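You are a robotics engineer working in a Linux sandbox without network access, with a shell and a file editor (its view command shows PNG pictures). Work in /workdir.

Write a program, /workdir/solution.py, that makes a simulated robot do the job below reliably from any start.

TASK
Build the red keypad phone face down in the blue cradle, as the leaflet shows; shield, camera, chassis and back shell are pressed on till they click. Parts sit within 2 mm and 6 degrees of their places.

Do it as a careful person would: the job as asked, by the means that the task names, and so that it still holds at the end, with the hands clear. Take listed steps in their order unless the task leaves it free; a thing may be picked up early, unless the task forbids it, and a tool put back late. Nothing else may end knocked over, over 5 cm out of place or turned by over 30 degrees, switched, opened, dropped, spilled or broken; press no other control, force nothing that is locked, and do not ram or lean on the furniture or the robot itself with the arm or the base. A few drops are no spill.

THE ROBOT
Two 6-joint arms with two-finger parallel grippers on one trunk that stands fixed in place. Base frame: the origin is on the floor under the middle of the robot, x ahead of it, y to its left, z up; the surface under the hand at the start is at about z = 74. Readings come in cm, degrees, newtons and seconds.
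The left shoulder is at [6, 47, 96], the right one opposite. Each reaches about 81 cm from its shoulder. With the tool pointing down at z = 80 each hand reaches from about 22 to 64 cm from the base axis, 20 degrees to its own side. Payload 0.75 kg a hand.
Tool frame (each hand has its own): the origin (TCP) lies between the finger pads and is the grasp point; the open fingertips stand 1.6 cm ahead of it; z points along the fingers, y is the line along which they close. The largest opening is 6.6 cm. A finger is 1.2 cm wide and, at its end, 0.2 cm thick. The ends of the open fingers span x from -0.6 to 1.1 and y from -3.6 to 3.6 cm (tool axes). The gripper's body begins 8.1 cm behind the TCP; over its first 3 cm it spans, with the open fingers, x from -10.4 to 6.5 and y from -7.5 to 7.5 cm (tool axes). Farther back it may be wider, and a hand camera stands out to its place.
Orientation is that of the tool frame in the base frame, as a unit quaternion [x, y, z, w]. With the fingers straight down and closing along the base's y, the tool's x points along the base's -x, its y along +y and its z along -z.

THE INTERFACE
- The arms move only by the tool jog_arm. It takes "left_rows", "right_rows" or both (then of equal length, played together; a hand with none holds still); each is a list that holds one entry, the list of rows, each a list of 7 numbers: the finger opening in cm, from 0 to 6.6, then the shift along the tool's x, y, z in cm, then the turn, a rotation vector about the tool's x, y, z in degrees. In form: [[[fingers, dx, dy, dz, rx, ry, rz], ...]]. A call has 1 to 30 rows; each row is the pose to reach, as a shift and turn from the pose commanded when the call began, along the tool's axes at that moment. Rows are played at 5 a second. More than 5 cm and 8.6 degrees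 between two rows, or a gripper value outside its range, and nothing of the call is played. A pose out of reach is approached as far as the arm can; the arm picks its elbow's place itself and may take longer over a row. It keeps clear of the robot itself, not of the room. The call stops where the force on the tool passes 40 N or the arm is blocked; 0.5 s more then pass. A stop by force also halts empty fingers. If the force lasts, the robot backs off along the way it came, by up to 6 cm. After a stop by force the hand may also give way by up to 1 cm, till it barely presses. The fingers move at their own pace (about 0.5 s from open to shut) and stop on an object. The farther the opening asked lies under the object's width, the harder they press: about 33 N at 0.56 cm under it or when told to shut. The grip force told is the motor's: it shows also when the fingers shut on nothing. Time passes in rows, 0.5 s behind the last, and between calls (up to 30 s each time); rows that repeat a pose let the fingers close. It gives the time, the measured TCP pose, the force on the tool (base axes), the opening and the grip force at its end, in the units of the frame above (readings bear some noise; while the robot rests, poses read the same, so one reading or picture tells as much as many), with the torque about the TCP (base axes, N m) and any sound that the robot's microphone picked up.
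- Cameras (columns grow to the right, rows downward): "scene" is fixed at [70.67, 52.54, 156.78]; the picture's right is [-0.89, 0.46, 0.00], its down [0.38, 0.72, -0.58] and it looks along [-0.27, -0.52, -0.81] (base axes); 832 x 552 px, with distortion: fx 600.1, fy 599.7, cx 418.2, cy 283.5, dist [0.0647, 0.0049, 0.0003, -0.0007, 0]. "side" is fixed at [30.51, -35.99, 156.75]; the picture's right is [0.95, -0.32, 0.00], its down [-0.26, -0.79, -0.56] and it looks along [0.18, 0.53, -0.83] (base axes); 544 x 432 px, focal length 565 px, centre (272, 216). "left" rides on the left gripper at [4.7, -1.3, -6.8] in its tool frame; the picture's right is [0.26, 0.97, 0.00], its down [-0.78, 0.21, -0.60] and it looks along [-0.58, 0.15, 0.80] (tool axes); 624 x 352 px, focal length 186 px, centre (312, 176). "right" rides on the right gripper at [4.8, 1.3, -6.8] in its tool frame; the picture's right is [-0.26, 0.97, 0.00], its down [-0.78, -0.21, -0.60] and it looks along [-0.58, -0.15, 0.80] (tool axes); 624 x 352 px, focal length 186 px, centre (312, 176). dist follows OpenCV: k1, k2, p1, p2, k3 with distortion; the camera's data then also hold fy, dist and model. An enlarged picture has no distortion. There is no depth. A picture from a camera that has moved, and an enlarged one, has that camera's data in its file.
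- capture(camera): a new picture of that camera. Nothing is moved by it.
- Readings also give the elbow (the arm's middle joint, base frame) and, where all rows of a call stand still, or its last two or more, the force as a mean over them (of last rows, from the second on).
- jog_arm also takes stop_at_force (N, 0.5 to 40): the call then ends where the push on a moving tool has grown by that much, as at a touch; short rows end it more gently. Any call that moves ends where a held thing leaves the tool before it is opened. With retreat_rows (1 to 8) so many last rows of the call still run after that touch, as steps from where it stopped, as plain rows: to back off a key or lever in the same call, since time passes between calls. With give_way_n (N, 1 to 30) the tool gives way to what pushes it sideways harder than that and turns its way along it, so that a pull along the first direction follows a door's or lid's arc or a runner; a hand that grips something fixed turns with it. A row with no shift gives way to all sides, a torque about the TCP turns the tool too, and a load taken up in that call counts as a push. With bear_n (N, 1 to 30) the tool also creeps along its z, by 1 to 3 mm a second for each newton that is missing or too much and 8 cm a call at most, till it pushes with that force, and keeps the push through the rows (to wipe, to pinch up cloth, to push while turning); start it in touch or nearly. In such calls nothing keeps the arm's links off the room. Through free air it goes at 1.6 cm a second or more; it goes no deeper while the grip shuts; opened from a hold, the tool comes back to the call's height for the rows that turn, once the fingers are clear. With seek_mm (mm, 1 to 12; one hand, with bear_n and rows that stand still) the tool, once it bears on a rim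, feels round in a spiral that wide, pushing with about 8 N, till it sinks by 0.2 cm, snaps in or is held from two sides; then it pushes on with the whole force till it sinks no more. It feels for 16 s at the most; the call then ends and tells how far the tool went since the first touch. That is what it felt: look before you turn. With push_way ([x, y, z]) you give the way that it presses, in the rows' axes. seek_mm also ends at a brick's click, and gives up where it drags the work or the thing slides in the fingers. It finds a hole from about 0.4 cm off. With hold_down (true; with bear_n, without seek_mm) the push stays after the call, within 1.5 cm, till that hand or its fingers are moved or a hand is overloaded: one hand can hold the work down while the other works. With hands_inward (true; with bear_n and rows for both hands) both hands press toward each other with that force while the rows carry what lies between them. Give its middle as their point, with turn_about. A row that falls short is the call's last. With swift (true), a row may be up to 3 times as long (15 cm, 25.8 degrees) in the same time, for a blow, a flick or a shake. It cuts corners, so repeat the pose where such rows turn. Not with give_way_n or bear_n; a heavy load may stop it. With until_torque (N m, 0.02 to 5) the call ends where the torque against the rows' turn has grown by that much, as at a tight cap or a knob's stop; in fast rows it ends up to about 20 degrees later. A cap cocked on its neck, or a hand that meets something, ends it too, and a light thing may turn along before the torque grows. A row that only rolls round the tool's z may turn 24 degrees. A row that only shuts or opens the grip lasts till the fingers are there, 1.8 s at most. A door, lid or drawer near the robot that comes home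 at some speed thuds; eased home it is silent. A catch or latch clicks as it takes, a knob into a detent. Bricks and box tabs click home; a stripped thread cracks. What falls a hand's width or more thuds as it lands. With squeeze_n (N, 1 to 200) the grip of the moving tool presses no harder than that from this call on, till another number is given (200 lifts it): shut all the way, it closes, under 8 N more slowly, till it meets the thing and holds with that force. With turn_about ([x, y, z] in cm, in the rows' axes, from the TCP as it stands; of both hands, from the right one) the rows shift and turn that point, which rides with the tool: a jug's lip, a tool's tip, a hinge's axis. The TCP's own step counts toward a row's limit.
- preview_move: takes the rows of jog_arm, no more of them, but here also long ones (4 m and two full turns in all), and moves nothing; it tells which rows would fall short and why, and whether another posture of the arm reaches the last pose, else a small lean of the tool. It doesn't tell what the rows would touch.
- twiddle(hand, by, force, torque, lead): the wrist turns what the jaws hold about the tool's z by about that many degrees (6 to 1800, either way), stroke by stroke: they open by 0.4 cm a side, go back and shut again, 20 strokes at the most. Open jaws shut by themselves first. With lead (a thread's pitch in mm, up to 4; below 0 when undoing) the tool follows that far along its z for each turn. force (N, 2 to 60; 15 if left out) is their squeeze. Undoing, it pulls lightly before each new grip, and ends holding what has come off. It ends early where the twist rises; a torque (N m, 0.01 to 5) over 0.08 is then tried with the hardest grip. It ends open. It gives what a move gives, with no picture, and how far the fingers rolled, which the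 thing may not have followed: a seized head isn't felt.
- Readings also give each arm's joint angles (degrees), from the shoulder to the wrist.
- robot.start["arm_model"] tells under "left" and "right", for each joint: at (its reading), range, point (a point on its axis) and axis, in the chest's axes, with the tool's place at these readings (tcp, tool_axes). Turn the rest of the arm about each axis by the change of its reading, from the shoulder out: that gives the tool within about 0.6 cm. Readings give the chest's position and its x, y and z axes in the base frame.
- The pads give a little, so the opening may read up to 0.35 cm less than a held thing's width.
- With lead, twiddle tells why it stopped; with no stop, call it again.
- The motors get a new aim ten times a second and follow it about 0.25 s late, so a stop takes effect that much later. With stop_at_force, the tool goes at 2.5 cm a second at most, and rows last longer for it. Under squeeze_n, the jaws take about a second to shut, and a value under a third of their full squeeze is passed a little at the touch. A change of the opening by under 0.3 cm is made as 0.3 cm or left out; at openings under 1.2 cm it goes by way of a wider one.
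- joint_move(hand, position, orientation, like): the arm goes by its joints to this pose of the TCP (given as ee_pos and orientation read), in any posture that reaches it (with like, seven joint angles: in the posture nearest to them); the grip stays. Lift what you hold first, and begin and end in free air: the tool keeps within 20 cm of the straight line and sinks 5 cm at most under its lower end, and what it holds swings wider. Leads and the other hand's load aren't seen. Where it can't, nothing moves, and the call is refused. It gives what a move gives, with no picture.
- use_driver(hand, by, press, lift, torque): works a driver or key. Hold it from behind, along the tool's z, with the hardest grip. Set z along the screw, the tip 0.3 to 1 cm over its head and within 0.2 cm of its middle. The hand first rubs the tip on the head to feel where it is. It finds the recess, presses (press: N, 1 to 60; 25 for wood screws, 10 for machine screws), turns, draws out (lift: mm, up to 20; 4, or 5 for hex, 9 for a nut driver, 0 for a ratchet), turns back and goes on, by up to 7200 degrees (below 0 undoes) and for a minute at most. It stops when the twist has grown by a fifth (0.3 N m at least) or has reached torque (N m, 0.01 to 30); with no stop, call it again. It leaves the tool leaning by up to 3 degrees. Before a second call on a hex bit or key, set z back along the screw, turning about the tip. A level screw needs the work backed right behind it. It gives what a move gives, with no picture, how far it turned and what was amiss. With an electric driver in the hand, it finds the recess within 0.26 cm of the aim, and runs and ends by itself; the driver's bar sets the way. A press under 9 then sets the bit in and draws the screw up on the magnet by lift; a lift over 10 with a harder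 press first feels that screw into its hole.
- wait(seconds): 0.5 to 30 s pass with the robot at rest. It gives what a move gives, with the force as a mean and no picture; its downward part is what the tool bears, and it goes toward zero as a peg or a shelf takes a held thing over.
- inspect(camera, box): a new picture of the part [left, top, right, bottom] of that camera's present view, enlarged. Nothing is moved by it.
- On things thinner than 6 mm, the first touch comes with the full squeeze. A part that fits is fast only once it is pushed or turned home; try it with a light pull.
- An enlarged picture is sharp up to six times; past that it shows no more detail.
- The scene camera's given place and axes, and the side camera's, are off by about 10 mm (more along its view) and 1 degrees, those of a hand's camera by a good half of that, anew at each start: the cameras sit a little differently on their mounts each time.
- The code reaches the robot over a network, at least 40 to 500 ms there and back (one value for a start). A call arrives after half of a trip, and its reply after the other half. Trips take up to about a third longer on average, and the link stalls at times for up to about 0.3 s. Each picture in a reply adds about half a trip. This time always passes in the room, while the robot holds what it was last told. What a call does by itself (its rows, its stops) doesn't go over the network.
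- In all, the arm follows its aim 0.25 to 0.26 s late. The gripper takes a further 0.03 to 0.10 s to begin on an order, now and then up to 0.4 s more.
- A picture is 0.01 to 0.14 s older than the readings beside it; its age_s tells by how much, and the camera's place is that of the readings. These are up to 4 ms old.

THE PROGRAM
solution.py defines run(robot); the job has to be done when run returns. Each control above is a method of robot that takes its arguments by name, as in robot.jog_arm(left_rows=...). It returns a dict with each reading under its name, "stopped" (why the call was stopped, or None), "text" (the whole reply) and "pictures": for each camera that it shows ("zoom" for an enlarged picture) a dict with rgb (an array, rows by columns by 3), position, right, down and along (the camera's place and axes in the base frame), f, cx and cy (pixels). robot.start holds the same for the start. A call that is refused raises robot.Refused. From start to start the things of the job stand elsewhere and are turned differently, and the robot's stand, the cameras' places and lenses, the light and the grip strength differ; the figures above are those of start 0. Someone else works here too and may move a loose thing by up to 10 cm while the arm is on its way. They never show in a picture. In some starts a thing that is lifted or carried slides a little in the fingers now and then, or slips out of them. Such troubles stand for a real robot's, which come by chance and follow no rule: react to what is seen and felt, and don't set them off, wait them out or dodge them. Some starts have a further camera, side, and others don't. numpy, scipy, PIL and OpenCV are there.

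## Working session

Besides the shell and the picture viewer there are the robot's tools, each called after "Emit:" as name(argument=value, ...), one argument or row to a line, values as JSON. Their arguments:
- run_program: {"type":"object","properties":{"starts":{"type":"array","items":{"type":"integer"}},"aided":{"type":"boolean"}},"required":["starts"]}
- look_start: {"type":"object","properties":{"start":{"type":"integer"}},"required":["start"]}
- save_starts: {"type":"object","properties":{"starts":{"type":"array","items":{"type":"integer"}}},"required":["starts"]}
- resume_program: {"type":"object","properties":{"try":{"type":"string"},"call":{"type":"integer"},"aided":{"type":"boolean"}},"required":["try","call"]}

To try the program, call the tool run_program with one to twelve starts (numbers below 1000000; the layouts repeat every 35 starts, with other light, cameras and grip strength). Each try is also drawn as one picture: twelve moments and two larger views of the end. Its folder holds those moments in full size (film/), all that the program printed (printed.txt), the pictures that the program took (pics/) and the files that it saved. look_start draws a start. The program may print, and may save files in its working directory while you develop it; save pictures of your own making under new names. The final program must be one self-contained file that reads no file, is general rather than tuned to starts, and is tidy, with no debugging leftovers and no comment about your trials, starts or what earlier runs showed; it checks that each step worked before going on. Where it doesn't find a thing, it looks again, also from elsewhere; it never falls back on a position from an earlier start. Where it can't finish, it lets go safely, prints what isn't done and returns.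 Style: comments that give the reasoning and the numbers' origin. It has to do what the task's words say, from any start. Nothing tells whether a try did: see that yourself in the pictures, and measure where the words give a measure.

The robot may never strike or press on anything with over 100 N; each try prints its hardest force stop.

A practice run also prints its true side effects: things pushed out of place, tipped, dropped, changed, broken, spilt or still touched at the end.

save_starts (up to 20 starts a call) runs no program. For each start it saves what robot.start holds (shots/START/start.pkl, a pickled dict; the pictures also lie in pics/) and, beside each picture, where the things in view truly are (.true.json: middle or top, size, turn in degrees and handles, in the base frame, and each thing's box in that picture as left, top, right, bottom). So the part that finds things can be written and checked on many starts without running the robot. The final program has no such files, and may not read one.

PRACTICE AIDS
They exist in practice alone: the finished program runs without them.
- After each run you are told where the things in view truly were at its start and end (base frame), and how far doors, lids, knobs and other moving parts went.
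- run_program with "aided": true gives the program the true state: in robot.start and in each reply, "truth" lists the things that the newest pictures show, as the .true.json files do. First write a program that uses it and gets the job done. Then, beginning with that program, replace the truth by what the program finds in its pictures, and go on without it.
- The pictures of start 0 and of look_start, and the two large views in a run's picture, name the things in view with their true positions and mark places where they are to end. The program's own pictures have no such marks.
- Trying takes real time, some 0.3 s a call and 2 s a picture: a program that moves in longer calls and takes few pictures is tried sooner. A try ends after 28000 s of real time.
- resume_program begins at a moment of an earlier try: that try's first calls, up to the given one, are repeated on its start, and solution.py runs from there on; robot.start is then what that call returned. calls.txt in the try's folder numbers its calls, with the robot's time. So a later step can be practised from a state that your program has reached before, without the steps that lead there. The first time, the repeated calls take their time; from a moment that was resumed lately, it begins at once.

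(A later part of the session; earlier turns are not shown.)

```bash
cd /workdir && cat lg.sh; sed -n '/===== shell/,$p' runs/041_start92/log.txt | grep -v -E "edge want|straight miss|fit#" | cut -c1-200; grep -n "heard" runs/041_start92/log.txt
```

```text
#!/bin/bash
# lg.sh RUN [from-part] [width] [to-part] : short log
f=$(ls -d /workdir/runs/$1)/log.txt
sed -n "/===== ${2:-housing}/,/===== ${4:-zzz}/p" $f | grep -a -v -E "edge want|straight miss|fit#|grip [0-9]|resting|bear tip|settle|stops so far|land \[" | sed -E 's/ +/ /g; s/camlow(True|False) //' | cut -c1-${3:-150}
[1170 1531] ===== shell
[1170 1531]  PICK shell (6.51 -19.02 1.07 h0.3 t0.3) right lean24 camlowFalse room15.7 tip [-5.2  0.   0.4] z0.20 w5.40
[1185 1553]   grip 0.0 gap 5.37 force 12.0 moved [-0.03 -0.04 -0.04]
[1188 1555]  picked True True gap 5.37 vs plan [-0.05 -0.    0.03 -0.58  0.51  0.13]
[1188 1555]  PUT shell (-0.03 -0.03 2.71 h-0.2 t0.4) True room6.7
[1191 1560]   aim [-0.    0.16  3.01 -0.39 -0.34 -0.13] raised 0.0
[1194 1563]   aim [-0.03  0.05  1.23 -0.15 -0.27 -0.01] raised 0.0
[1199 1568]   aim [-0.07  0.15  0.93 -0.6  -0.14 -0.23] raised -0.0
[1207 1580]   land [-0.   -0.    0.13]
[1209 1583]   grip 6.26 gap 6.27 force 0.0 moved [-0.02  0.01 -0.04]
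[1212 1588]   grip 6.6 gap 6.58 force 0.0 moved [ 0.01  0.07 -0.06]
[1214 1588]    settle shell was [-0.    0.04  0.12  1.32 -0.08 -0.4 ] 0.82 now 0.82
[1214 1588]  put done True True (-0.00 0.02 2.74 h-0.5 t0.2) off [ 0.03  0.05  0.03  0.17  0.01 -0.33]
[1214 1588]  PRESS shell
[1219 1603]    settle shell was [-0.    0.06  0.04  0.33 -0.05 -0.34] 0.82 now 0.83
[1224 1613]   bear tip [ 0.31 -0.38  3.77] F [2.0, -1.1, 14.0]
[1225 1615]   bear tip [ 0.29 -0.37  3.77] F [-1.3, -0.6, 16.5]
[1226 1617]   bear tip [ 0.28 -0.39  3.74] F [3.7, -6.2, 25.3]
[1227 1619]   TEXT heard: snap
[1227 1619]   bear tip [ 0.22 -0.35  3.72] F [-0.8, -2.4, 23.0]
[1228 1621]   bear tip [ 0.25 -0.35  3.76] F [-4.6, 4.9, 4.1]
[1229 1623]    TEXT heard: pop
[1231 1625]   grip 6.6 gap 6.6 force 0.1 moved [ 0.19 -0.12  0.4 ]
[1233 1625]    settle shell was [-0.04  0.05  0.1   0.85 -0.25  0.02] 0.84 now 0.83
[1233 1625]  pressed [3, 0] off [-0.05  0.05  0.01  0.16 -0.07  0.11]
[1233 1625]  PRESS shell
[1237 1640]    settle shell was [-0.04  0.04  0.03  0.15 -0.15  0.1 ] 0.84 now 0.84
[1242 1649]   bear tip [ 0.28 -0.23  3.8 ] F [-2.6, 2.9, 12.8]
[1243 1651]   bear tip [ 0.3  -0.25  3.76] F [1.0, -0.3, 20.2]
[1244 1654]   bear tip [ 0.29 -0.25  3.75] F [0.9, 0.0, 23.4]
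[1245 1656]   TEXT heard: snap
[1245 1656]   bear tip [ 0.29 -0.22  3.71] F [4.4, -5.1, 28.3]
[1246 1657]   bear tip [ 0.29 -0.22  3.74] F [-2.9, 2.4, 7.1]
[1247 1659]    TEXT heard: pop
[1249 1662]   grip 6.6 gap 6.6 force 0.2 moved [ 0.14 -0.08  0.48]
[1251 1662]    settle shell was [-0.03  0.07  0.09  1.16 -0.29  0.05] 0.83 now 0.83
[1251 1662]  pressed [3, 0] off [-0.04  0.06  0.01  0.   -0.09  0.08]
[1251 1662]  PICK shell (-0.06 0.03 2.72 h-0.1 t0.4) left lean24 camlowFalse room9.2 tip [-0.55  0.    0.36] z0.16 w5.40
[1254 1666]    settle shell was [-0.04  0.06  0.02  0.01 -0.19  0.05] 0.81 now 0.81
[1257 1669]    settle shell was [-0.04  0.06  0.03  0.07 -0.34  0.07] 0.81 now 0.81
[1264 1680]   grip 0.0 gap 5.37 force 11.6 moved [-0.09 -0.05 -0.18]
[1264 1680]  picked False True gap 5.37
[1264 1680]  PRESS shell
[1266 1682]   grip 5.87 gap 5.87 force 0.0 moved [ 0.01  0.02 -0.01]
[1270 1687]    settle shell was [-0.04  0.09  0.03  0.07 -0.29  0.28] 0.84 now 0.84
[1275 1696]   bear tip [ 0.45 -0.25  3.77] F [1.9, -2.2, 13.0]
[1276 1698]   bear tip [ 0.41 -0.22  3.74] F [6.5, -6.4, 20.2]
[1277 1700]   TEXT heard: snap
[1277 1700]   bear tip [ 0.38 -0.22  3.72] F [6.7, -6.7, 20.8]
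[1278 1702]   bear tip [ 0.38 -0.22  3.74] F [-2.3, 2.0, 3.7]
[1279 1704]    TEXT heard: pop
[1281 1706]   grip 6.6 gap 6.6 force 0.0 moved [ 0.09 -0.17  0.38]
[1283 1706]    settle shell was [-0.03  0.07  0.09  0.93 -0.27  0.25] 0.83 now 0.84
[1283 1706]  pressed [3, 0] off [-0.03  0.06  0.01  0.01 -0.08  0.26]
[1283 1706]  PRESS shell
[1286 1709]    settle shell was [-0.03  0.06  0.02  0.02 -0.17  0.3 ] 0.84 now 0.83
[1292 1720]   bear tip [ 0.41 -0.3   3.74] F [1.9, -3.0, 15.3]
[1293 1722]   bear tip [ 0.39 -0.29  3.72] F [4.1, -4.0, 21.2]
[1294 1724]   TEXT heard: snap
[1294 1724]   bear tip [ 0.39 -0.27  3.69] F [5.2, -5.2, 26.0]
[1295 1726]   bear tip [ 0.38 -0.27  3.71] F [3.2, -3.6, 7.1]
[1296 1728]    TEXT heard: pop
[1298 1730]   grip 6.6 gap 6.6 force 0.0 moved [ 0.1  -0.15  0.4 ]
[1300 1730]    settle shell was [-0.    0.04  0.09  1.15 -0.33 -0.01] 0.84 now 0.84
[1300 1730]  pressed [3, 0] off [-0.    0.03  0.01  0.   -0.1   0.  ]
[1300 1730]  PICK shell (-0.03 -0.00 2.72 h-0.2 t0.4) left lean20 camlowFalse room10.8 tip [-2.91  0.    0.33] z0.16 w5.40
[1303 1735]    settle shell was [-0.01  0.02  0.02 -0.09 -0.14 -0.08] 0.82 now 0.82
[1306 1738]    settle shell was [-0.02  0.02  0.03 -0.24 -0.18 -0.11] 0.81 now 0.81
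[1315 1750]   grip 0.0 gap 5.37 force 11.8 moved [-0.   -0.08 -0.01]
[1318 1752]  picked True True gap 5.37 vs plan [ 0.01 -0.04  0.04  1.65  1.01 -0.1 ]
[1318 1752]  PUT shell (-0.03 -0.03 2.71 h-0.2 t0.4) True room8.9
[1321 1755]   aim [-0.15  0.13  2.89  0.62  0.06  0.1 ] raised -0.0
[1324 1758]   aim [-0.14  0.14  1.01  0.13  0.08  0.06] raised 0.0
[1328 1761]   aim [-0.13  0.07  0.98  0.46  0.21  0.21] raised 0.0
[1343 1778]   land [ 0.04 -0.02  0.11]
[1345 1781]   grip 6.22 gap 6.27 force 0.0 moved [-0.08 -0.03 -0.06]
[1348 1786]   grip 6.6 gap 6.56 force 0.1 moved [ 0.02 -0.04  0.23]
[1350 1786]    settle shell was [ 0.02  0.03  0.13  1.18 -0.48 -0.03] 0.82 now 0.82
[1350 1786]  put done True True (0.00 -0.02 2.73 h-0.3 t0.5) off [ 0.03  0.02  0.02 -0.09 -0.18 -0.11]
[1350 1786]  PRESS shell
[1353 1790]    settle shell was [ 0.03  0.03  0.03 -0.06 -0.21 -0.08] 0.84 now 0.83
[1359 1800]   bear tip [ 0.6  -0.36  3.74] F [1.1, -1.0, 15.6]
[1360 1802]   TEXT heard: snap
[1360 1802]   bear tip [ 0.53 -0.32  3.64] F [-1.4, 0.3, 17.6]
[1361 1804]   bear tip [ 0.53 -0.33  3.66] F [-2.5, 2.1, 7.3]
[1364 1809]   grip 6.6 gap 6.6 force 0.0 moved [ 0.12 -0.18  0.54]
[1366 1809]    settle shell was [ 0.06  0.   -0.03  0.76 -0.28 -0.03] 0.84 now 0.85
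[1366 1809]  pressed [4, 0] off [ 0.07 -0.   -0.01  0.01 -0.09 -0.04]
[1366 1809] confirm
[1370 1812]   settle shell was [ 0.04  0.   -0.   -0.01  0.   -0.13] 0.80 now 0.80
[1370 1812] confirmed True None shell:0.80[ 0.05  0.   -0.  ]
652:[563 736]   TEXT heard: snap
912:[782 1051]   TEXT heard: snap
1044:[899 1226]   TEXT heard: snap
1401:[1227 1619]   TEXT heard: snap
1404:[1229 1623]    TEXT heard: pop
1423:[1245 1656]   TEXT heard: snap
1426:[1247 1659]    TEXT heard: pop
1463:[1277 1700]   TEXT heard: snap
1466:[1279 1704]    TEXT heard: pop
1485:[1294 1724]   TEXT heard: snap
1488:[1296 1728]    TEXT heard: pop
1561:[1360 1802]   TEXT heard: snap
```

```bash
cd /workdir && sed -n '/===== camera/,/===== buzzer/p' runs/041_start103/log.txt | grep -v -E "edge want|straight miss|resting|bear tip" | sed -E 's/ +/ /g' | cut -c1-170 | head -70
```

```text
[1023 1110] ===== camera
[1023 1110] PICK camera (5.02 -25.01 0.41 h25.7 t0.3) right lean16 camlowFalse room11.4 tip [0. 0.13 0.23] z0.10 w1.20
[1027 1122] fit#267 r agr0.71 inn [ 0.02 -0.06 0.05 -0.19 0.08 -0.1 ] camer0.70 shell0.67
[1030 1125] fit#268 r agr0.64 inn [ 0.01 0.01 0.04 0.11 -0.24 0.16] camer0.60 shell0.65
[1030 1125] fit#269 r agr0.63 inn [ 0. 0. -0. -0.01 -0. 0.01] camer0.57 shell0.64
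[1030 1125] ORIENT camera (5.01 -24.96 0.41 h25.8 t0.2) -> (4.97 -25.08 1.40 h-9.1 t179.8)
[1030 1125] picked False True gap 3.36
[1030 1125] PICK camera (4.97 -25.08 1.40 h-9.1 t179.8) right lean36 camlowFalse room5.9 tip [-0.09 0. 0.16] z-0.14 w1.20
[1034 1130] fit#270 r agr0.70 inn [ 0.05 -0.1 -0.03 0.26 0.35 -0.02] camer0.75 shell0.69
[1037 1133] fit#271 r agr0.57 inn [ 0. -0.02 0.03 -0.1 0.01 -0.16] camer0.48 shell0.64
[1037 1133] fit#272 r agr0.61 inn [ 0. 0.01 0. -0.02 0. 0. ] camer0.58 shell0.64
[1037 1133] refind camera [ 0.14 0.09 0.13 -4.65 19.24 -1.35]
[1037 1133] picked False True gap 3.39
[1037 1133] PICK camera (5.06 -24.94 1.52 h92.2 t160.4) right lean20 camlowTrue room17.5 tip [-0. -0.2 0.15] z-0.16 w1.20
[1041 1141] fit#273 r agr0.54 inn [ 0.03 -0.02 -0.03 -0. 0.06 0.03] camer0.28
[1041 1141] fit#274 r agr0.54 inn [ 0.03 -0.02 -0.03 -0. 0.08 0.04] camer0.30
[1041 1141] fit#275 r agr0.60 inn [ 0.01 0.01 0.01 -0.02 0.01 0.04] camer0.58
[1041 1141] refind camera [-0.21 -0.05 -0.19 -4.18 -4.32 0.79]
[1041 1141] picked False True gap 6.58
[1041 1141] PICK camera (4.88 -24.98 1.37 h132.7 t162.7) right lean24 camlowFalse room4.6 tip [-0. -0.13 0.01] z-0.33 w1.20
[1045 1154] fit#276 r agr0.69 inn [ 0. -0.01 0.02 -0.04 -0.19 -0.02] camer0.55
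[1045 1154] fit#277 r agr0.73 inn [ 0.02 -0. 0. -0.02 0.02 0.02] camer0.76
[1045 1154] refind camera [ 0.14 0.01 0.18 -6.27 29.14 0.78]
[1045 1154] picked False True gap 6.58
[1045 1154] PICK camera (5.19 -24.94 1.39 h102.6 t134.3) right lean17 camlowTrue room24.7 tip [-0. -0.23 0.28] z-0.15 w1.20
[1049 1163] fit#278 r agr0.59 inn [ 0.03 -0.02 0.03 -0.02 0.08 0.05] camer0.37
[1049 1163] fit#279 r agr0.61 inn [-0.01 0.01 -0.01 -0. 0.01 -0.02] camer0.58
[1049 1163] refind camera [ -0.16 -0.08 0.13 2.13 -20.98 -0.99]
[1049 1163] picked False True gap 6.58
[1049 1163] PICK camera (4.98 -24.97 1.41 h122.6 t154.1) right lean20 camlowTrue room17.0 tip [-0. -0.24 0.13] z-0.22 w1.20
[1052 1166] fit#280 r agr0.58 inn [ 0.01 -0. -0.01 -0.06 0.07 0.11] camer0.46
[1052 1166] fit#281 r agr0.60 inn [ 0.01 0.01 -0.01 0. 0.01 -0.02] camer0.56
[1052 1166] refind camera [ -0.08 -0.01 -0.06 -0.08 -13.9 0.07]
[1052 1166] picked False True gap 6.58
[1052 1166] PICK camera (4.90 -24.95 1.32 h175.7 t164.7) right lean21 camlowFalse room12.2 tip [-0. -0.16 0.08] z-0.20 w1.20
[1056 1175] fit#282 r agr0.67 inn [-0.02 0.02 0.02 -0.04 -0.18 -0.04] camer0.66
[1056 1175] fit#283 r agr0.69 inn [ 0.02 0. 0. -0.01 0. 0.03] camer0.76
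[1056 1175] refind camera [ 0.22 0.08 0.17 -8.88 36.8 -1.63]
[1056 1175] picked False True gap 6.58
[1056 1175] PICK camera (5.20 -24.89 1.43 h112.4 t130.2) right lean20 camlowTrue room17.5 tip [-0. -0.23 0.22] z-0.24 w1.20
[1060 1184] fit#284 r agr0.56 inn [ 0.03 -0.04 -0.01 -0.07 0.08 0.15] camer0.34
[1060 1184] fit#285 r agr0.60 inn [ 0.01 0.02 -0.01 -0.01 0. -0. ] camer0.55
[1060 1184] refind camera [ -0.25 -0.16 0.02 7.35 -22.36 -0.29]
[1060 1184] picked False True gap 6.58
[1060 1184] PICK camera (4.93 -24.97 1.45 h124.1 t153.4) right lean24 camlowTrue room10.0 tip [-0. -0.18 0.23] z-0.15 w1.20
[1063 1187] fit#286 r agr0.57 inn [0.01 0.03 0.01 0.04 0.02 0.03] camer0.41
[1063 1187] fit#287 r agr0.60 inn [-0. 0.01 -0. 0. 0.01 -0.01] camer0.54
[1063 1187] refind camera [ -0.1 -0.01 -0.06 0.78 -17.13 1.12]
[1063 1187] picked False True gap 6.58
[1063 1187] PICK camera (4.82 -24.95 1.36 h-168.0 t166.6) right lean25 camlowFalse room12.0 tip [0. 0.23 0.1 ] z-0.19 w1.20
[1067 1196] fit#288 r agr0.69 inn [-0.02 0.03 0.05 0.03 -0.2 -0.15] camer0.70
[1070 1199] fit#289 r agr0.70 inn [ 0.01 -0. -0.06 -0.03 0.05 0.13] camer0.75 shell0.65
[1082 1211] picked False True gap 1.54
[1082 1211] PICK camera (4.99 -24.97 1.23 h-174.5 t168.2) right lean21 camlowFalse room6.2 tip [-0. -0.09 0.03] z-0.23 w1.20
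[1086 1215] fit#290 r agr0.69 inn [-0.01 0.02 -0.01 -0.06 -0.05 0. ] camer0.76
[1089 1218] fit#291 r agr0.67 inn [-0. -0.01 0.01 -0.05 0.18 0.07] camer0.72
[1102 1231] grip 0.0 gap 0.26 force 13.1 moved [ 0.37 -0.68 0.14]
[1102 1231] picked False True gap 0.26
[1102 1231] PICK camera (4.96 -24.98 1.22 h-174.3 t168.7) right lean25 camlowTrue room11.2 tip [ 0. 0.28 -0.07] z-0.34 w1.20
[1104 1234] grip 0.76 gap 0.81 force 0.0 moved [-0.26 0.55 -0.06]
[1109 1245] fit#292 r agr0.43 inn [-0.06 0.06 -0.01 -0.08 0.04 -0.13] camer0.10
[1109 1245] fit#293 r agr0.44 inn [-0.08 0.08 -0.01 -0.09 0.02 -0.27] camer0.12
[1109 1245] fit#294 r agr0.51 inn [ 0. 0. 0.01 -0.03 -0. 0.02] camer0.34
[1109 1245] refind camera [ 0.41 -0.89 0.6 16.99 20.33 1.4 ]
[1109 1245] CHECK FAILED camera 0.33859717140933393
[1109 1245] picked False False gap 6.58
[1109 1245] hunt camera
[1111 1253] fit#295 r agr0.70 inn [-0.02 0.03 0.04 -0.08 0.09 -0. ] 
[1112 1253] fit#297 r agr0.66 inn [ 0.02 -0.01 -0. -0. -0.01 0.02] 
[1112 1253] fit#298 r agr0.66 inn [ 0.02 -0.01 -0.01 0. -0.02 0.02] 
```

```bash
cd /workdir && ./lg.sh 041_start61 board 170 shield | head -90
```

```text
[496 620] ===== board
[496 620] PICK board (6.52 -9.99 1.12 h-0.1 t0.2) right lean20 room11.3 tip [ 0.71 -0.32 0.33] z0.16 w2.63
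[503 635] refind board [ 0.02 -0.05 0.06 0.51 0.11 0.21]
[515 653] picked False True gap 3.7
[515 653] PICK board (6.54 -10.01 1.22 h-0.1 t0.5) right lean24 room16.1 tip [-0.01 0. 0.29] z0.09 w1.82
[535 684] picked True True gap 1.72 vs plan [ 0.01 -0.01 0.11 -0.09 1.07 -0.05]
[535 684] PUT board (-0.01 0.02 2.03 h-0.0 t0.2) True room5.7
[538 688] aim [-0.15 0.11 2.66 -0.09 0.35 0.29] raised 0.0
[543 694] aim [-0.2 -0.07 0.69 -0.16 0.59 -0.19] raised -0.0
[547 697] aim [-0.04 0.07 0.93 -0.35 0.55 0.08] raised 0.0
[554 706] land CAUGHT [0.11 0.13 0.28]
[557 708] aim [0.08 0.45 1.31 0.14 0.37 0.52] raised 0.0
[563 716] land CAUGHT [0.12 0.14 0.29]
[566 718] aim [ 0.13 0.44 1.2 1. -0.09 0.43] raised 0.0
[578 733] land CAUGHT [ 0.04 -0.02 0.24]
[581 734] aim [-0. 0.2 1.05 2.24 -0.55 0.15] raised 0.0
[584 737] aim [-0.01 0.05 1.24 -0.02 0.03 0.24] raised 0.0
[589 741] aim [ 0.06 0.21 1.11 -0.11 0.06 0.34] raised 0.0
[598 753] land CAUGHT [0. 0.04 0.19]
[601 755] aim [ 0.04 0.24 0.8 -0.3 0.03 1. ] raised 0.0
[608 764] land CAUGHT [ 0.01 -0.05 0.23]
[611 766] aim [ 0.06 0.3 1.13 0.62 -0.76 1.19] raised 0.0
[614 768] aim [ 0.09 0.15 1.24 0.28 -0.21 -0.21] raised 0.0
[619 772] aim [ 0.01 0.11 0.87 0.03 -0.37 -0.61] raised 0.0
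[634 790] put done True True (-0.10 0.51 2.22 h-4.6 t2.0) off [-0.11 0.48 0.18 0.18 1.82 -4.58]
[634 790] PICK board (-0.10 0.51 2.22 h-4.6 t2.0) left lean12 room12.2 tip [-0.18 0. 0.21] z0.09 w1.82
[655 826] picked False True gap 3.07
[655 826] PICK board (-0.15 0.50 2.07 h-4.4 t1.0) left lean12 room10.3 tip [0.71 0.48 0.19] z0.09 w2.63
[675 856] picked False True gap 3.9
[675 856] PICK board (-0.13 0.51 2.10 h-4.3 t1.4) left lean12 room11.0 tip [-0.17 0. 0.21] z0.09 w1.82
[682 866] picked False True gap 3.66
[682 866] PICK board (0.06 0.33 2.09 h-4.0 t1.5) left lean12 room7.8 tip [0.71 0.48 0.2 ] z0.09 w2.63
[700 890] picked False True gap 3.73
[700 890] PICK board (-0.06 0.23 2.13 h-3.5 t2.0) left lean12 room7.9 tip [ 1.35 -0. 0.26] z0.14 w1.82
[719 916] picked False True gap 3.01
[719 916] PICK board (-0.06 0.17 2.15 h-2.5 t2.1) left lean16 room10.5 tip [ 0.71 -0.18 0.24] z0.10 w2.63
[740 948] picked True True gap 2.53 vs plan [ 0.09 0.12 0.12 2.22 2.93 -1.8 ]
[740 948] PUT board (0.07 -0.03 2.06 h-0.1 t0.2) True room8.3
[743 951] aim [ 0.09 0.04 2.77 0.2 0.43 -0.08] raised 0.0
[746 954] aim [-0.03 0.12 0.9 0.64 0.39 -0.4 ] raised 0.0
[750 958] aim [ 0.06 0.09 0.74 0.73 0.58 -0.45] raised 0.0
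[766 977] put done True False (0.24 -0.11 2.25 h-0.6 t5.5) off [ 0.16 -0.08 0.19 5.24 -0.12 -0.56]
[766 977] hunt board
[769 980] find board True (0.24 -0.12 2.26 h-0.7 t5.8)
[769 980] PICK board (0.24 -0.12 2.26 h-0.7 t5.8) left lean20 room14.9 tip [0.71 0.4 0.21] z-0.01 w2.63
[787 1007] picked False True gap 3.8
[787 1007] PICK board (0.25 -0.11 2.26 h-0.5 t6.0) left lean16 room11.6 tip [0.71 0.46 0.18] z-0.02 w2.63
[807 1035] picked False True gap 3.7
[807 1035] PICK board (0.28 -0.18 2.27 h0.6 t5.5) right lean28 room11.3 tip [0.71 0.32 0.28] z0.09 w2.63
[826 1065] refind board [ 0. -0.03 -0. 0.72 -0.87 0.73]
[826 1065] picked True True gap 2.52 vs plan [ 0.01 0.21 0.05 -1.76 0.61 0.02]
[826 1065] PUT board (0.00 -0.00 2.06 h0.1 t0.2) True room6.2
[829 1068] aim [-0.1 0.09 2.98 -0.13 0.12 0.11] raised 0.0
[838 1082] aim [-0.16 -0.04 1.04 -0.64 0.39 0.19] raised -0.0
[842 1086] aim [-0. 0.09 0.86 -0.9 0.47 0.54] raised 0.0
[855 1102] put done True True (0.05 0.04 2.06 h0.2 t0.3) off [ 0.01 0.02 -0. 0.06 -0.11 0.29]
[855 1102] ===== shield
```

```bash
cd /workdir && awk -F'[][ ]' '$2>=496 && $2<=720' runs/041_start61/log.txt | grep -v -E "resting|stops so" | sed -E 's/ +/ /g; s/band.*//; s/\[ /[/g' | cut -c1-140 | awk -F'[][ ]' '($2<=566) || ($2>=619 && $2<=676)'
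```

```text
[496 620] fit#171 l agr0.72 inn [0.02 0.02 0.01 0.02 0.06 0.03] housi0.63 keypa0.84 micro0.82
[496 620] fit#172 l agr0.72 inn [-0. -0. 0. -0. -0.01 -0. ] housi0.62 keypa0.84 micro0.82
[496 620] settle microphone was [-0.06 0.02 0.08 -0.16 -0.88 -0.44] 0.82 now 0.82
[496 620] put done True True (-5.63 0.06 1.58 h-0.5 t0.1) off [-0.04 0.03 0. -0.02 -0.02 -0.46]
[496 620] refitted microphone [-0.04 0.03 0. -0.02 -0.02 -0.46]
[496 620] ===== board
[496 620] PICK board (6.52 -9.99 1.12 h-0.1 t0.2) right lean20 camlowFalse room11.3 tip [0.71 -0.32 0.33] z0.16 w2.63
[500 632] fit#173 r agr0.72 inn [-0.02 0. 0.03 -0.06 -0.03 0.1 ] board0.79
[501 635] straight miss [-0.13 -0.14 -0.23 -0.34 0.44 0.31] 
[503 635] fit#174 r agr0.47 inn [0.08 0.06 0.22 0.42 0.23 -0.04] board0.69
[503 635] fit#175 r agr0.47 inn [0.09 0.05 0.24 0.49 0.17 -0.01] board0.68
[503 635] fit#176 r agr0.76 inn [-0.01 -0.06 -0.16 -0.31 -0.21 -0.04] board0.78
[503 635] refind board [0.02 -0.05 0.06 0.51 0.11 0.21]
[504 641] edge want [0.26 0.13 -0.23] miss [0.01 -0.09 -0.03] F [-5.6, -3.9, 0.0]
[505 642] edge want [-0.01 0.09 -0.37] miss [0.04 0.02 0.14] F [1.1, 0.1, 1.4]
[506 644] edge want [-0.04 -0.02 -0.34] miss [0.04 0.1 0.15] F [1.0, -0.1, 2.9]
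[507 645] edge want [-0.04 -0.1 -0.15] miss [0.02 0.08 0.15] F [0.9, -0.1, 2.7]
[508 646] edge want [-0.02 -0.08 -0.15] miss [0.01 0.08 0.15] F [2.0, 1.4, 3.8]
[509 647] edge want [-0.01 -0.08 -0.15] miss [0.01 0.07 0.15] F [-6.1, -3.2, 3.7]
[510 648] edge want [-0.01 -0.07 -0.15] miss [0.02 0.07 0.16] F [-5.6, -2.6, 2.9]
[511 649] edge want [-0.02 -0.07 -0.16] miss [0.02 0.08 0.15] F [1.1, 1.3, 4.6]
[512 650] edge want [-0.02 -0.08 -0.15] miss [0.02 0.08 0.14] F [2.3, 1.1, 5.7]
[513 651] edge want [-0.02 -0.08 -0.14] miss [0.03 0.08 0.13] F [2.6, 1.1, 6.6]
[514 652] edge want [-0.03 -0.08 -0.13] miss [0.04 0.09 0.12] F [2.6, 2.2, 8.4]
[515 653] edge want [-0.04 -0.09 -0.12] miss [0.04 0.09 0.13] F [-1.4, -0.9, 6.9]
[515 653] picked False True gap 3.7
[515 653] PICK board (6.54 -10.01 1.22 h-0.1 t0.5) right lean24 camlowFalse room16.1 tip [-0.01 0. 0.29] z0.09 w1.82
[516 655] straight miss [0.13 -0.02 0.07 -0.24 -0.06 0.01] 
[520 666] fit#177 r agr0.74 inn [0. 0.01 -0.01 -0.07 -0. 0.02] board0.81
[521 669] straight miss [-0.1 -0.2 -0.34 -0.39 0.23 -0.32] 
[523 669] fit#178 r agr0.70 inn [0.01 -0.02 -0.02 0.01 -0.01 0.02] board0.77
[524 672] edge want [0.08 0.11 -0.38] miss [-0.26 -0.48 -0.52] F [-3.0, -2.9, 1.6]
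[525 673] edge want [0.26 0.48 0.12] miss [0. 0.14 0.08] F [-4.6, -4.8, 1.7]
[526 675] edge want [-0. -0.14 -0.28] miss [-0. 0.04 0.22] F [2.7, 2.3, -1.3]
[527 676] edge want [0. -0.04 -0.22] miss [-0. -0.03 0.2 ] F [2.4, 1.5, -0.1]
[528 677] edge want [0. 0.03 -0.2 ] miss [0.04 -0. 0.13] F [1.4, 1.4, -0.6]
[529 678] edge want [-0.04 0. -0.13] miss [0.01 -0.05 0.08] F [1.6, 1.6, 2.7]
[530 679] edge want [-0.01 0.05 -0.08] miss [0.01 -0.05 0.07] F [-1.5, -2.9, 3.1]
[531 680] edge want [0. 0. -0.04] miss [-0. 0.09 0.03] F [0.0, 0.0, 1.4]
[532 682] grip 0.0 gap 1.72 force 12.7 moved [0.01 0.1 -0. ]
[533 684] straight miss [-0.17 -0.05 -0.17 -0.03 0.51 0.39] 
[535 684] fit#179 r agr0.64 inn [0. 0.03 -0.02 0.01 0.07 0.02] board0.79 grip [0.03 -0.01 0.03 -0.41 0.55 -0. ]
[535 684] picked True True gap 1.72 vs plan [0.01 -0.01 0.11 -0.09 1.07 -0.05]
[535 684] PUT board (-0.01 0.02 2.03 h-0.0 t0.2) True room5.7
[538 688] fit#180 r agr0.76 inn [-0. 0.03 -0.01 -0.06 -0.01 -0.06] housi0.82 board0.78 grip [-0. 0. 0.01 -0.1 0.06 -0.05]
[538 688] aim [-0.15 0.11 2.66 -0.09 0.35 0.29] raised 0.0
[539 690] straight miss [-0.18 -0.08 -0.5 -0.42 0.71 0.31] 
[540 692] straight miss [0.1 0.05 -0.05 0.14 0.14 0.01] 
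[541 694] straight miss [-0.14 -0.18 -0.61 -0.23 0.47 -0.14] 
[543 694] fit#181 r agr0.75 inn [-0. 0.02 0.01 0.01 0.03 -0.04] housi0.84 board0.77 grip [0. -0. -0. -0.08 0.06 0.1 ]
[543 694] aim [-0.2 -0.07 0.69 -0.16 0.59 -0.19] raised -0.0
[544 696] edge want [0.19 0.07 0.46] miss [-0.1 -0.01 -0.24] F [-4.9, -7.1, 0.4]
[545 697] edge want [0.1 0.01 -0.01] miss [-0.06 -0.02 0.01] F [-4.1, -7.4, 1.1]
[547 697] fit#182 r agr0.75 inn [-0.03 -0.02 -0.01 -0.01 -0. 0. ] housi0.83 board0.76 grip [0. 0.01 -0. -0.09 0. -0.09]
[547 697] aim [-0.04 0.07 0.93 -0.35 0.55 0.08] raised 0.0
[548 699] edge want [0.04 -0.07 -0.23] miss [0.01 0.04 -0.2 ] F [-4.5, -7.3, 0.0]
[549 700] edge want [-0.01 -0.04 0.05] miss [-0.03 -0.05 -0.17] F [1.9, 2.9, 0.5]
[550 702] edge want [0.03 0.05 0.17] miss [-0.02 -0.02 -0.02] F [-4.2, -7.2, -0.1]
[551 703] edge want [0.02 0.02 -0.43] miss [0.08 0.15 0.26] F [-2.2, -2.7, 1.9]
[552 704] edge want [-0.08 -0.15 -0.38] miss [0.13 0.17 0.29] F [1.9, 6.6, 8.8]
[553 705] edge want [-0.13 -0.17 -0.29] miss [0.13 0.17 0.29] F [3.3, 4.7, 5.0]
[554 706] edge want [-0.13 -0.17 -0.31] miss [0.11 0.13 0.32] F [1.4, -0.3, 3.4]
[554 706] land CAUGHT [0.11 0.13 0.28]
[555 708] straight miss [0.01 0.19 0.36 0.33 0.02 0.23] 
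[557 708] fit#183 r agr0.76 inn [0.03 0.01 -0.02 -0.01 0.02 -0. ] housi0.71 board0.77 grip [0.01 -0. -0.01 0.25 0.17 -0.21]
[557 708] aim [0.08 0.45 1.31 0.14 0.37 0.52] raised 0.0
[558 710] edge want [-0.08 -0.45 -0.61] miss [-0.08 0.08 -0.14] F [5.0, 8.8, -1.8]
[559 711] edge want [0.08 -0.08 -0.01] miss [-0.01 -0.01 0.02] F [1.9, 3.0, -2.5]
[560 713] edge want [0.01 0.01 -0.47] miss [0.06 0.14 0.38] F [3.5, 5.6, -2.0]
[561 714] edge want [-0.06 -0.14 -0.5 ] miss [0.07 0.13 0.51] F [2.1, 5.8, -1.1]
[562 715] edge want [-0.07 -0.13 -0.51] miss [0.07 0.1 0.4 ] F [2.1, 3.7, -1.1]
[563 716] edge want [-0.07 -0.1 -0.42] miss [0.12 0.14 0.33] F [3.8, 7.7, 2.9]
[563 716] land CAUGHT [0.12 0.14 0.29]
[564 718] straight miss [0.04 0.13 0.23 0.11 0.13 0.19] 
[566 718] fit#184 r agr0.76 inn [-0.02 0.04 0.01 -0.01 0. 0.01] housi0.76 board0.78 grip [-0. 0. -0. 0.04 0. 0.13]
[566 718] aim [0.13 0.44 1.2 1. -0.09 0.43] raised 0.0
[619 772] fit#191 r agr0.75 inn [-0. 0.01 0.02 0.01 -0.04 -0.01] housi0.82 board0.77 grip [0. 0. -0. 0.01 0.3 -0.05]
[619 772] aim [0.01 0.11 0.87 0.03 -0.37 -0.61] raised 0.0
[620 775] edge want [-0.09 -0.11 -0.17] miss [0.03 -0.12 0.16] F [-2.4, -4.8, -0.3]
[621 776] edge want [-0.03 0.12 -0.31] miss [0.06 0.09 0.37] F [-1.6, -3.3, 0.1]
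[622 778] edge want [-0.06 -0.09 -0.37] miss [-0.04 0.01 -0.01] F [1.2, 2.3, 0.5]
[623 778] edge want [0.04 -0.01 0.01] miss [-0.04 0. -0.03] F [0.4, 2.0, 0.9]
[624 780] edge want [0.04 -0. -0.42] miss [0.04 0.06 0.18] F [-1.0, 1.0, 5.5]
[625 781] edge want [-0.04 -0.06 -0.3 ] miss [0.05 0.07 0.27] F [-5.4, -7.9, 5.7]
[626 782] edge want [-0.05 -0.07 -0.27] miss [0.06 0.07 0.26] F [0.5, -0.2, 4.8]
[627 783] edge want [-0.06 -0.07 -0.28] miss [0.04 0.06 0.21] F [1.3, 1.7, 4.6]
[627 783] land [0.04 0.06 0.17]
[628 784] edge want [0. 0. -0.04] miss [-0.01 0.05 0.07] F [-5.4, -7.6, 1.8]
[629 785] grip 2.66 gap 2.73 force 0.2 moved [0.01 0.05 0.03]
[630 788] straight miss [0.17 0.22 0.39 0.56 -0.31 -0.25] 
[631 789] edge want [0. 0. -0.04] miss [-0.07 0.05 0.16] F [0.9, 0.1, -1.0]
[632 790] grip 4.36 gap 4.33 force 0.0 moved [-0.06 0.09 0.18]
[634 790] fit#192 r agr0.78 inn [0.01 0.02 -0. 0.04 0.08 0.03] housi0.66 keypa0.80 board0.80
[634 790] fit#193 r agr0.76 inn [-0.01 0. -0.01 0.01 -0.08 -0.01] housi0.64 keypa0.78 board0.78
[634 790] settle board was [-0.11 0.48 0.18 0.18 1.82 -4.58] 0.80 kept
[634 790] put done True True (-0.10 0.51 2.22 h-4.6 t2.0) off [-0.11 0.48 0.18 0.18 1.82 -4.58]
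[634 790] PICK board (-0.10 0.51 2.22 h-4.6 t2.0) left lean12 camlowFalse room12.2 tip [-0.18 0. 0.21] z0.09 w1.82
[640 808] fit#194 l agr0.73 inn [-0.02 -0.02 0.01 -0.05 -0.14 0.03] housi0.59 keypa0.80 board0.81
[640 808] fit#195 l agr0.72 inn [-0.01 0. -0.01 -0.03 -0.07 0. ] housi0.63 keypa0.79 board0.79
[640 808] settle board was [-0.18 0.48 0.17 0.6 1.93 -4.66] 0.81 now 0.79
[641 811] straight miss [-0.09 0.04 -0.39 0.41 0.29 0.1 ] 
[643 811] fit#196 l agr0.70 inn [-0.01 -0.02 -0. -0.01 -0.13 -0.04] housi0.61 board0.75
[643 811] fit#197 l agr0.70 inn [-0. 0. -0.01 -0.04 -0.06 0.01] housi0.59 board0.74
[643 811] settle board was [-0.18 0.46 0.04 0.48 1.3 -4.46] 0.75 now 0.74
[644 814] edge want [0.14 -0.12 -0.17] miss [-0.08 0.1 -0.21] F [0.1, -0.6, 0.6]
[645 815] edge want [0.08 -0.1 -0.19] miss [0.07 -0.03 0.07] F [-4.0, 5.7, 1.0]
[646 816] edge want [-0.07 0.03 -0.27] miss [0.1 -0.07 0.26] F [0.6, -0.9, 1.8]
[647 817] edge want [-0.1 0.07 -0.26] miss [0.11 -0.1 0.21] F [3.0, -5.5, 8.3]
[648 818] edge want [-0.11 0.1 -0.21] miss [0.11 -0.09 0.22] F [3.0, -4.9, 6.1]
[649 820] edge want [-0.11 0.09 -0.22] miss [0.11 -0.09 0.21] F [2.1, -3.9, 9.4]
[650 821] edge want [-0.11 0.09 -0.21] miss [0.13 -0.1 0.2 ] F [3.3, -4.5, 10.8]
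[651 822] edge want [-0.13 0.1 -0.2 ] miss [0.12 -0.1 0.22] F [2.3, -4.1, 7.0]
[652 823] edge want [-0.12 0.1 -0.22] miss [0.11 -0.08 0.21] F [3.8, -7.1, 7.9]
[653 824] edge want [-0.11 0.08 -0.21] miss [0.09 -0.07 0.21] F [2.0, -1.3, 8.1]
[654 825] edge want [-0.09 0.07 -0.21] miss [0.08 -0.06 0.23] F [-1.4, 2.2, 4.9]
[655 826] edge want [-0.08 0.06 -0.23] miss [0.07 -0.05 0.23] F [2.4, -3.6, 6.3]
[655 826] picked False True gap 3.07
[655 826] PICK board (-0.15 0.50 2.07 h-4.4 t1.0) left lean12 camlowFalse room10.3 tip [0.71 0.48 0.19] z0.09 w2.63
[656 828] straight miss [-0.06 0.05 -0.05 0.23 0.24 -0. ] 
[660 840] fit#198 l agr0.76 inn [-0.04 0. -0.05 0.06 -0.25 -0. ] housi0.72 keypa0.80 earpi0.54 board0.76
[660 840] fit#199 l agr0.74 inn [0. 0. -0. -0. -0.02 0.01] housi0.72 keypa0.80 earpi0.55 board0.74
[660 840] settle board was [-0.16 0.48 0.04 0.2 1.21 -4.42] 0.76 kept
[661 843] straight miss [-0.04 0.06 -0.11 0.18 0.01 -0.34] 
[663 843] fit#200 l agr0.77 inn [0. 0. 0.01 -0.02 0.04 0.02] housi0.75 keypa0.78 earpi0.58 board0.78
[663 843] fit#201 l agr0.76 inn [-0. -0.01 -0.01 0.01 -0.04 0. ] housi0.76 keypa0.79 earpi0.59 board0.76
[663 843] settle board was [-0.15 0.47 0.05 0.27 1.4 -4.34] 0.78 kept
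[664 845] edge want [-0. -0.11 -0.57] miss [-0.01 0.07 0.04] F [1.4, -1.0, 0.3]
[665 847] edge want [0.01 -0.07 -0.44] miss [-0.06 0.07 0. ] F [-1.5, 0.9, 3.3]
[666 848] edge want [0.06 -0.07 -0.2 ] miss [-0.07 0.06 0.19] F [-5.3, 5.1, 3.1]
[667 849] edge want [0.07 -0.06 -0.19] miss [-0.03 0.02 0.19] F [-4.7, 5.5, 1.7]
[668 850] edge want [0.03 -0.02 -0.19] miss [-0.01 0.03 0.16] F [1.6, -1.1, 8.3]
[669 851] edge want [0.01 -0.03 -0.16] miss [-0.01 0.02 0.16] F [-0.5, 0.5, 8.2]
[670 852] edge want [0.01 -0.02 -0.16] miss [-0.01 -0. 0.17] F [-0.7, 2.5, 8.0]
[671 853] edge want [0.01 0. -0.17] miss [-0. -0.02 0.16] F [2.7, -1.0, 8.4]
[672 854] edge want [0. 0.02 -0.16] miss [0. -0.03 0.16] F [-2.0, 0.6, 8.6]
[673 854] edge want [-0. 0.03 -0.16] miss [0.01 -0.03 0.17] F [-1.7, 1.6, 7.9]
[674 855] edge want [-0.01 0.03 -0.17] miss [0.02 -0.04 0.18] F [-2.4, 1.6, 8.3]
[675 856] edge want [-0.02 0.04 -0.18] miss [0.07 -0.09 0.17] F [-6.6, 6.3, 8.4]
[675 856] picked False True gap 3.9
[675 856] PICK board (-0.13 0.51 2.10 h-4.3 t1.4) left lean12 camlowTrue room11.0 tip [-0.17 0. 0.21] z0.09 w1.82
[676 859] straight miss [0.03 -0.01 -0.24 0.16 -0.19 -0.08] 
```

```bash
cd /workdir && ./lg.sh 041_start108 keypad 150 earpiece | head -60; echo; awk -F'[][ ]' '$2>=405 && $2<=453' runs/041_start108/log.txt | grep -v -E "resting|stops so" | sed -E 's/ +/ /g; s/band.*//; s/\[ /[/g' | cut -c1-150 | head -70
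```

```text
[385 564] ===== keypad
[385 564] PICK keypad (-6.01 10.00 1.10 h0.1 t0.0) left lean32 room23.0 tip [-0.81 0. 0.54] z0.28 w4.40
[404 601] picked True True gap 4.32 vs plan [-0.22 0.01 -0.05 -0.24 -0.11 -0.03]
[404 601] PUT keypad (-2.96 -0.01 1.44 h-0.0 t0.0) True room5.4
[407 605] aim [-0.36 -0.01 2.78 0.12 0.19 0.04] raised 0.13
[410 608] aim [-0.09 -0.06 1.46 -0.31 0.06 0.03] raised 0.26
[414 612] aim [-0.09 0.04 0.94 -0.42 -0.13 0.19] raised 0.27
[425 624] aim [-0.1 -0.06 0.34 -0.59 -0.25 0.12] raised 0.14
[428 627] aim [-0.12 -0.05 0.52 -0.54 -0.17 -0.06] raised 0.27
[436 638] land CAUGHT [0.03 0. 0.21]
[439 640] put REPLAN [ 0.01 -0. -0.02 -0.22 -0.04 -0.19] True
[439 640] PUT keypad (-6.32 10.56 1.17 h37.2 t2.1) False room13.0
[442 648] aim [-0.23 0.05 3.06 0.03 0.15 0.28] raised 0.0
[445 653] aim [-0.13 -0.11 1.27 -0.28 0.35 0.08] raised 0.0
[453 669] put done False False (-6.34 10.57 1.20 h37.5 t2.4) off [-0.02 0.01 0.03 -0.45 -0.08 0.26]
[453 669] REFIT housing False [-0.08 0.05 0.05 -0.12 -0.01 -0.19]
[453 669] ===== housing
[453 669] hunt housing
[456 672] find housing True (-0.21 0.73 1.74 h4.3 t0.5)
[456 672] PICK housing (-0.21 0.73 1.74 h4.3 t0.5) right lean16 room9.4 tip [-2.15 0. 0.14] z0.00 w5.40
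[462 692] refind housing [ 0. -0.02 -0.05 6.17 0.75 0.01]
[462 692] picked False True gap 6.53
[462 692] PICK housing (-0.19 0.73 1.69 h4.5 t7.0) right lean14 room12.7 tip [-2.91 0. 0.24] z0.14 w5.40
[480 714] picked True True gap 5.34 vs plan [-0.1 0.04 0.01 -1.34 0.37 -0.3 ]
[480 714] PUT housing (0.00 0.00 1.40 h0.0 t0.0) True room6.3
[483 718] aim [-0.08 -0.04 2.85 -0.14 0.04 0.11] raised -0.0
[486 721] aim [-0.25 -0.31 0.83 -0.57 0.48 -0.16] raised -0.0
[490 725] aim [-0.12 -0.02 0.97 -0.26 0.25 -0.18] raised 0.0
[506 746] put done True True (-0.03 0.03 1.41 h-0.1 t0.1) off [-0.03 0.03 0.01 -0.08 -0.04 -0.08]
[506 746] refitted housing [-0.03 0.03 0.01 -0.08 -0.04 -0.08]
[506 746] hunt keypad
[509 750] find keypad True (-6.44 10.44 1.10 h37.4 t0.2)
[509 750] PICK keypad (-6.44 10.44 1.10 h37.4 t0.2) right lean24 room8.2 tip [-0.86 0. 0.48] z0.28 w4.40
[527 774] picked False True gap 5.5
[527 774] PICK keypad (-6.44 10.44 1.10 h37.4 t0.2) right lean28 room6.0 tip [ 0.97 -0. 0.52] z0.29 w4.40
[545 795] picked True True gap 4.31 vs plan [-0.1 0.01 0.05 -0.82 0.4 -0.47]
[545 795] PUT keypad (-2.95 0.01 1.42 h0.0 t0.0) True room13.6
[548 799] aim [-0.22 -0.25 2.92 -0.46 0.37 -0.18] raised 0.05
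[553 806] aim [ 0. -0.01 1.3 -0.05 -0.12 -0.21] raised 0.05
[557 811] aim [-0.12 -0.08 0.59 0.46 -0.5 -0.4 ] raised 0.05
[570 824] aim [-0.07 -0.04 0.06 0.34 -0.66 -0.19] raised 0.06
[573 827] aim [-0.17 -0.17 0.17 -0.29 -0.17 -0.41] raised 0.06
[579 836] land CAUGHT [ 0.02 -0.04 0.19]
[582 838] aim [-0.17 -0.19 0.23 -0.06 -0.16 -0.48] raised 0.06
[592 849] aim [-0.06 -0.02 0.21 0.9 -0.78 -0.55] raised 0.06
[595 852] aim [-0.19 -0.2 0.2 0.41 -0.18 -0.82] raised 0.06
[606 865] aim [ 0.04 -0.01 0.21 1.46 -1.02 -0.76] raised 0.06
[613 874] put done True True (-2.89 -0.05 1.47 h0.0 t0.3) off [ 0.01 -0.02 -0. -0.05 -0.13 -0.08]
[613 874] ===== earpiece

[407 605] fit#139 l agr0.77 inn [-0. -0.04 -0.01 0.08 -0.13 -0.02] housi0.77 keypa0.85 grip [0. -0. -0.01 -0.08 -0.05 -0.12]
[407 605] aim [-0.36 -0.01 2.78 0.12 0.19 0.04] raised 0.13
[408 608] straight miss [0.01 -0. 0.06 -0.11 -0.02 0.05] 
[410 608] fit#140 l agr0.74 inn [0. -0.01 0. 0.01 0.02 -0.03] housi0.72 keypa0.85 grip [0. -0. -0. -0.06 -0.05 -0.03]
[410 608] aim [-0.09 -0.06 1.46 -0.31 0.06 0.03] raised 0.26
[411 611] edge want [0.09 0.05 -0.3 ] miss [0.06 0.05 -0.15] F [1.5, -2.5, 1.7]
[412 612] edge want [-0.06 -0.05 -0.1 ] miss [0.05 0.08 0.03] F [-1.5, 4.3, 0.4]
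[414 612] fit#141 l agr0.73 inn [0.01 0. -0.01 0.04 0.03 0.02] housi0.71 keypa0.84 grip [0. 0. -0. -0.03 -0.01 -0. ]
[414 612] aim [-0.09 0.04 0.94 -0.42 -0.13 0.19] raised 0.27
[415 615] edge want [0.09 -0.04 -0.22] miss [0.04 0.05 0.21] F [-1.2, 0.7, 0.7]
[416 616] edge want [-0.04 -0.05 -0.36] miss [-0.05 0.16 -0.09] F [-2.2, 4.8, 1.6]
[417 617] edge want [0.05 -0.16 0.09] miss [-0.05 0.08 -0.06] F [-3.3, 5.3, 1.6]
[418 618] edge want [0.05 -0.08 0.06] miss [-0.05 0.07 -0.06] F [-4.4, 7.6, 0.8]
[419 620] edge want [0.05 -0.07 0.06] miss [-0.03 0.01 0.03] F [-4.6, 8.1, 0.9]
[420 621] edge want [0.03 -0.01 -0.23] miss [-0.01 -0.06 0.25] F [0.5, -1.7, 0.6]
[421 622] edge want [0.01 0.06 -0.37] miss [0.01 -0. 0.12] F [-0.3, 1.1, 1.5]
[422 623] edge want [-0.01 0. -0.12] miss [0.01 0. 0.11] F [-0.5, 2.1, 2.5]
[423 624] edge want [-0.01 -0. -0.13] miss [0.01 -0.01 0.12] F [-3.1, 5.2, 3.4]
[423 624] land [0.01 -0.01 0.08]
[425 624] fit#142 l agr0.72 inn [-0.01 -0. 0.04 -0.01 -0.03 -0.01] housi0.73 keypa0.84 grip [0. -0. -0. -0.02 0.01 -0.01]
[425 624] aim [-0.1 -0.06 0.34 -0.59 -0.25 0.12] raised 0.14
[426 627] straight miss [0.07 0.13 -0.24 0.23 0.03 -0.21] 
[428 627] fit#143 l agr0.70 inn [0.03 -0. -0.02 0.05 0.03 0.01] housi0.73 keypa0.84 grip [0. 0. -0. -0.03 0.03 -0.02]
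[428 627] aim [-0.12 -0.05 0.52 -0.54 -0.17 -0.06] raised 0.27
[429 630] edge want [0.12 0.04 0.19] miss [0.03 0.04 -0.07] F [1.7, -4.0, -2.1]
[430 631] edge want [-0.03 -0.04 -0.08] miss [0.02 0.05 0.07] F [4.8, -8.1, -1.8]
[431 632] edge want [-0.02 -0.05 -0.07] miss [0.01 0.06 0.08] F [2.8, -2.8, -1.5]
[432 634] edge want [-0.01 -0.06 -0.08] miss [0.02 0.01 0.01] F [3.7, -6.7, -1.4]
[433 635] edge want [-0.02 -0.01 -0.21] miss [0.02 -0.02 0.21] F [2.8, -4.4, -1.1]
[434 636] edge want [-0.02 0.02 -0.33] miss [0.01 -0.04 0.32] F [3.7, -6.5, -1.8]
[435 637] edge want [-0.01 0.04 -0.32] miss [0.03 -0. 0.23] F [3.8, -7.5, -0.3]
[436 638] edge want [-0.03 0. -0.25] miss [0.03 0. 0.25] F [2.3, -5.2, 0.1]
[436 638] land CAUGHT [0.03 0. 0.21]
[437 640] straight miss [-0.15 0.06 0.01 0.1 0.49 -0. ] 
[439 640] fit#144 l agr0.55 inn [-0.02 -0. -0.01 -0. -0.01 -0.05] housi0.12 keypa0.82 grip [0. -0. -0. -0.01 0.03 -0.01]
[439 640] fit#145 l agr0.55 inn [-0.02 -0. -0.01 -0. -0.02 -0.05] housi0.12 keypa0.82 grip [0. -0. -0. -0.01 0.03 -0.01]
[439 640] put REPLAN [0.01 -0. -0.02 -0.22 -0.04 -0.19] True
[439 640] PUT keypad (-6.32 10.56 1.17 h37.2 t2.1) False room13.0
[442 648] fit#146 l agr0.53 inn [-0.02 -0.01 -0.02 0.07 -0.08 0.04] keypa0.83 grip [-0. -0. 0. 0.09 -0.04 0.03]
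[442 648] fit#147 l agr0.53 inn [-0.03 -0.02 -0.04 0.11 -0.19 0.05] keypa0.83 grip [-0. -0. 0. 0.09 -0.04 0.03]
[442 648] aim [-0.23 0.05 3.06 0.03 0.15 0.28] raised 0.0
[443 653] straight miss [-0.07 0.01 -0.02 -0.03 0.25 0.11] 
[445 653] fit#148 l agr0.48 inn [0.02 0. 0.01 -0.03 -0.01 0.02] keypa0.84 grip [0. 0. 0. 0.03 -0.01 -0. ]
[445 653] fit#149 l agr0.49 inn [0.03 0.01 0.03 -0.07 0.06 0. ] keypa0.84 grip [0. 0. 0. 0.03 -0.01 -0. ]
[445 653] aim [-0.13 -0.11 1.27 -0.28 0.35 0.08] raised 0.0
[446 658] edge want [0.13 0.11 -0.82] miss [0.02 0.07 0.04] F [1.0, -1.3, 0.7]
[447 660] edge want [-0.02 -0.07 -0.19] miss [-0.06 0.04 0.1 ] F [-0.8, 2.3, 0.9]
[448 661] edge want [0.06 -0.04 -0.3 ] miss [-0.02 0.01 -0.08] F [-3.4, 5.7, 2.0]
[448 661] land [-0.02 0.01 0.02]
[449 662] edge want [0. 0. -0.04] miss [0. -0.01 0.03] F [-1.3, 1.8, 0.7]
[450 664] grip 5.21 gap 5.21 force 0.1 moved [0. -0.01 -0.02]
[451 666] straight miss [-0.05 -0.13 0.08 -0.2 0.11 0.02] 
[452 668] edge want [0. 0. -0.04] miss [-0.01 -0.02 0.08] F [2.1, -3.2, -2.1]
[453 669] grip 6.6 gap 6.6 force 0.2 moved [-0.02 -0.04 0.08]
[453 669] put done False False (-6.34 10.57 1.20 h37.5 t2.4) off [-0.02 0.01 0.03 -0.45 -0.08 0.26]
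[453 669] REFIT housing False [-0.08 0.05 0.05 -0.12 -0.01 -0.19]
[453 669] ===== housing
[453 669] hunt housing
```

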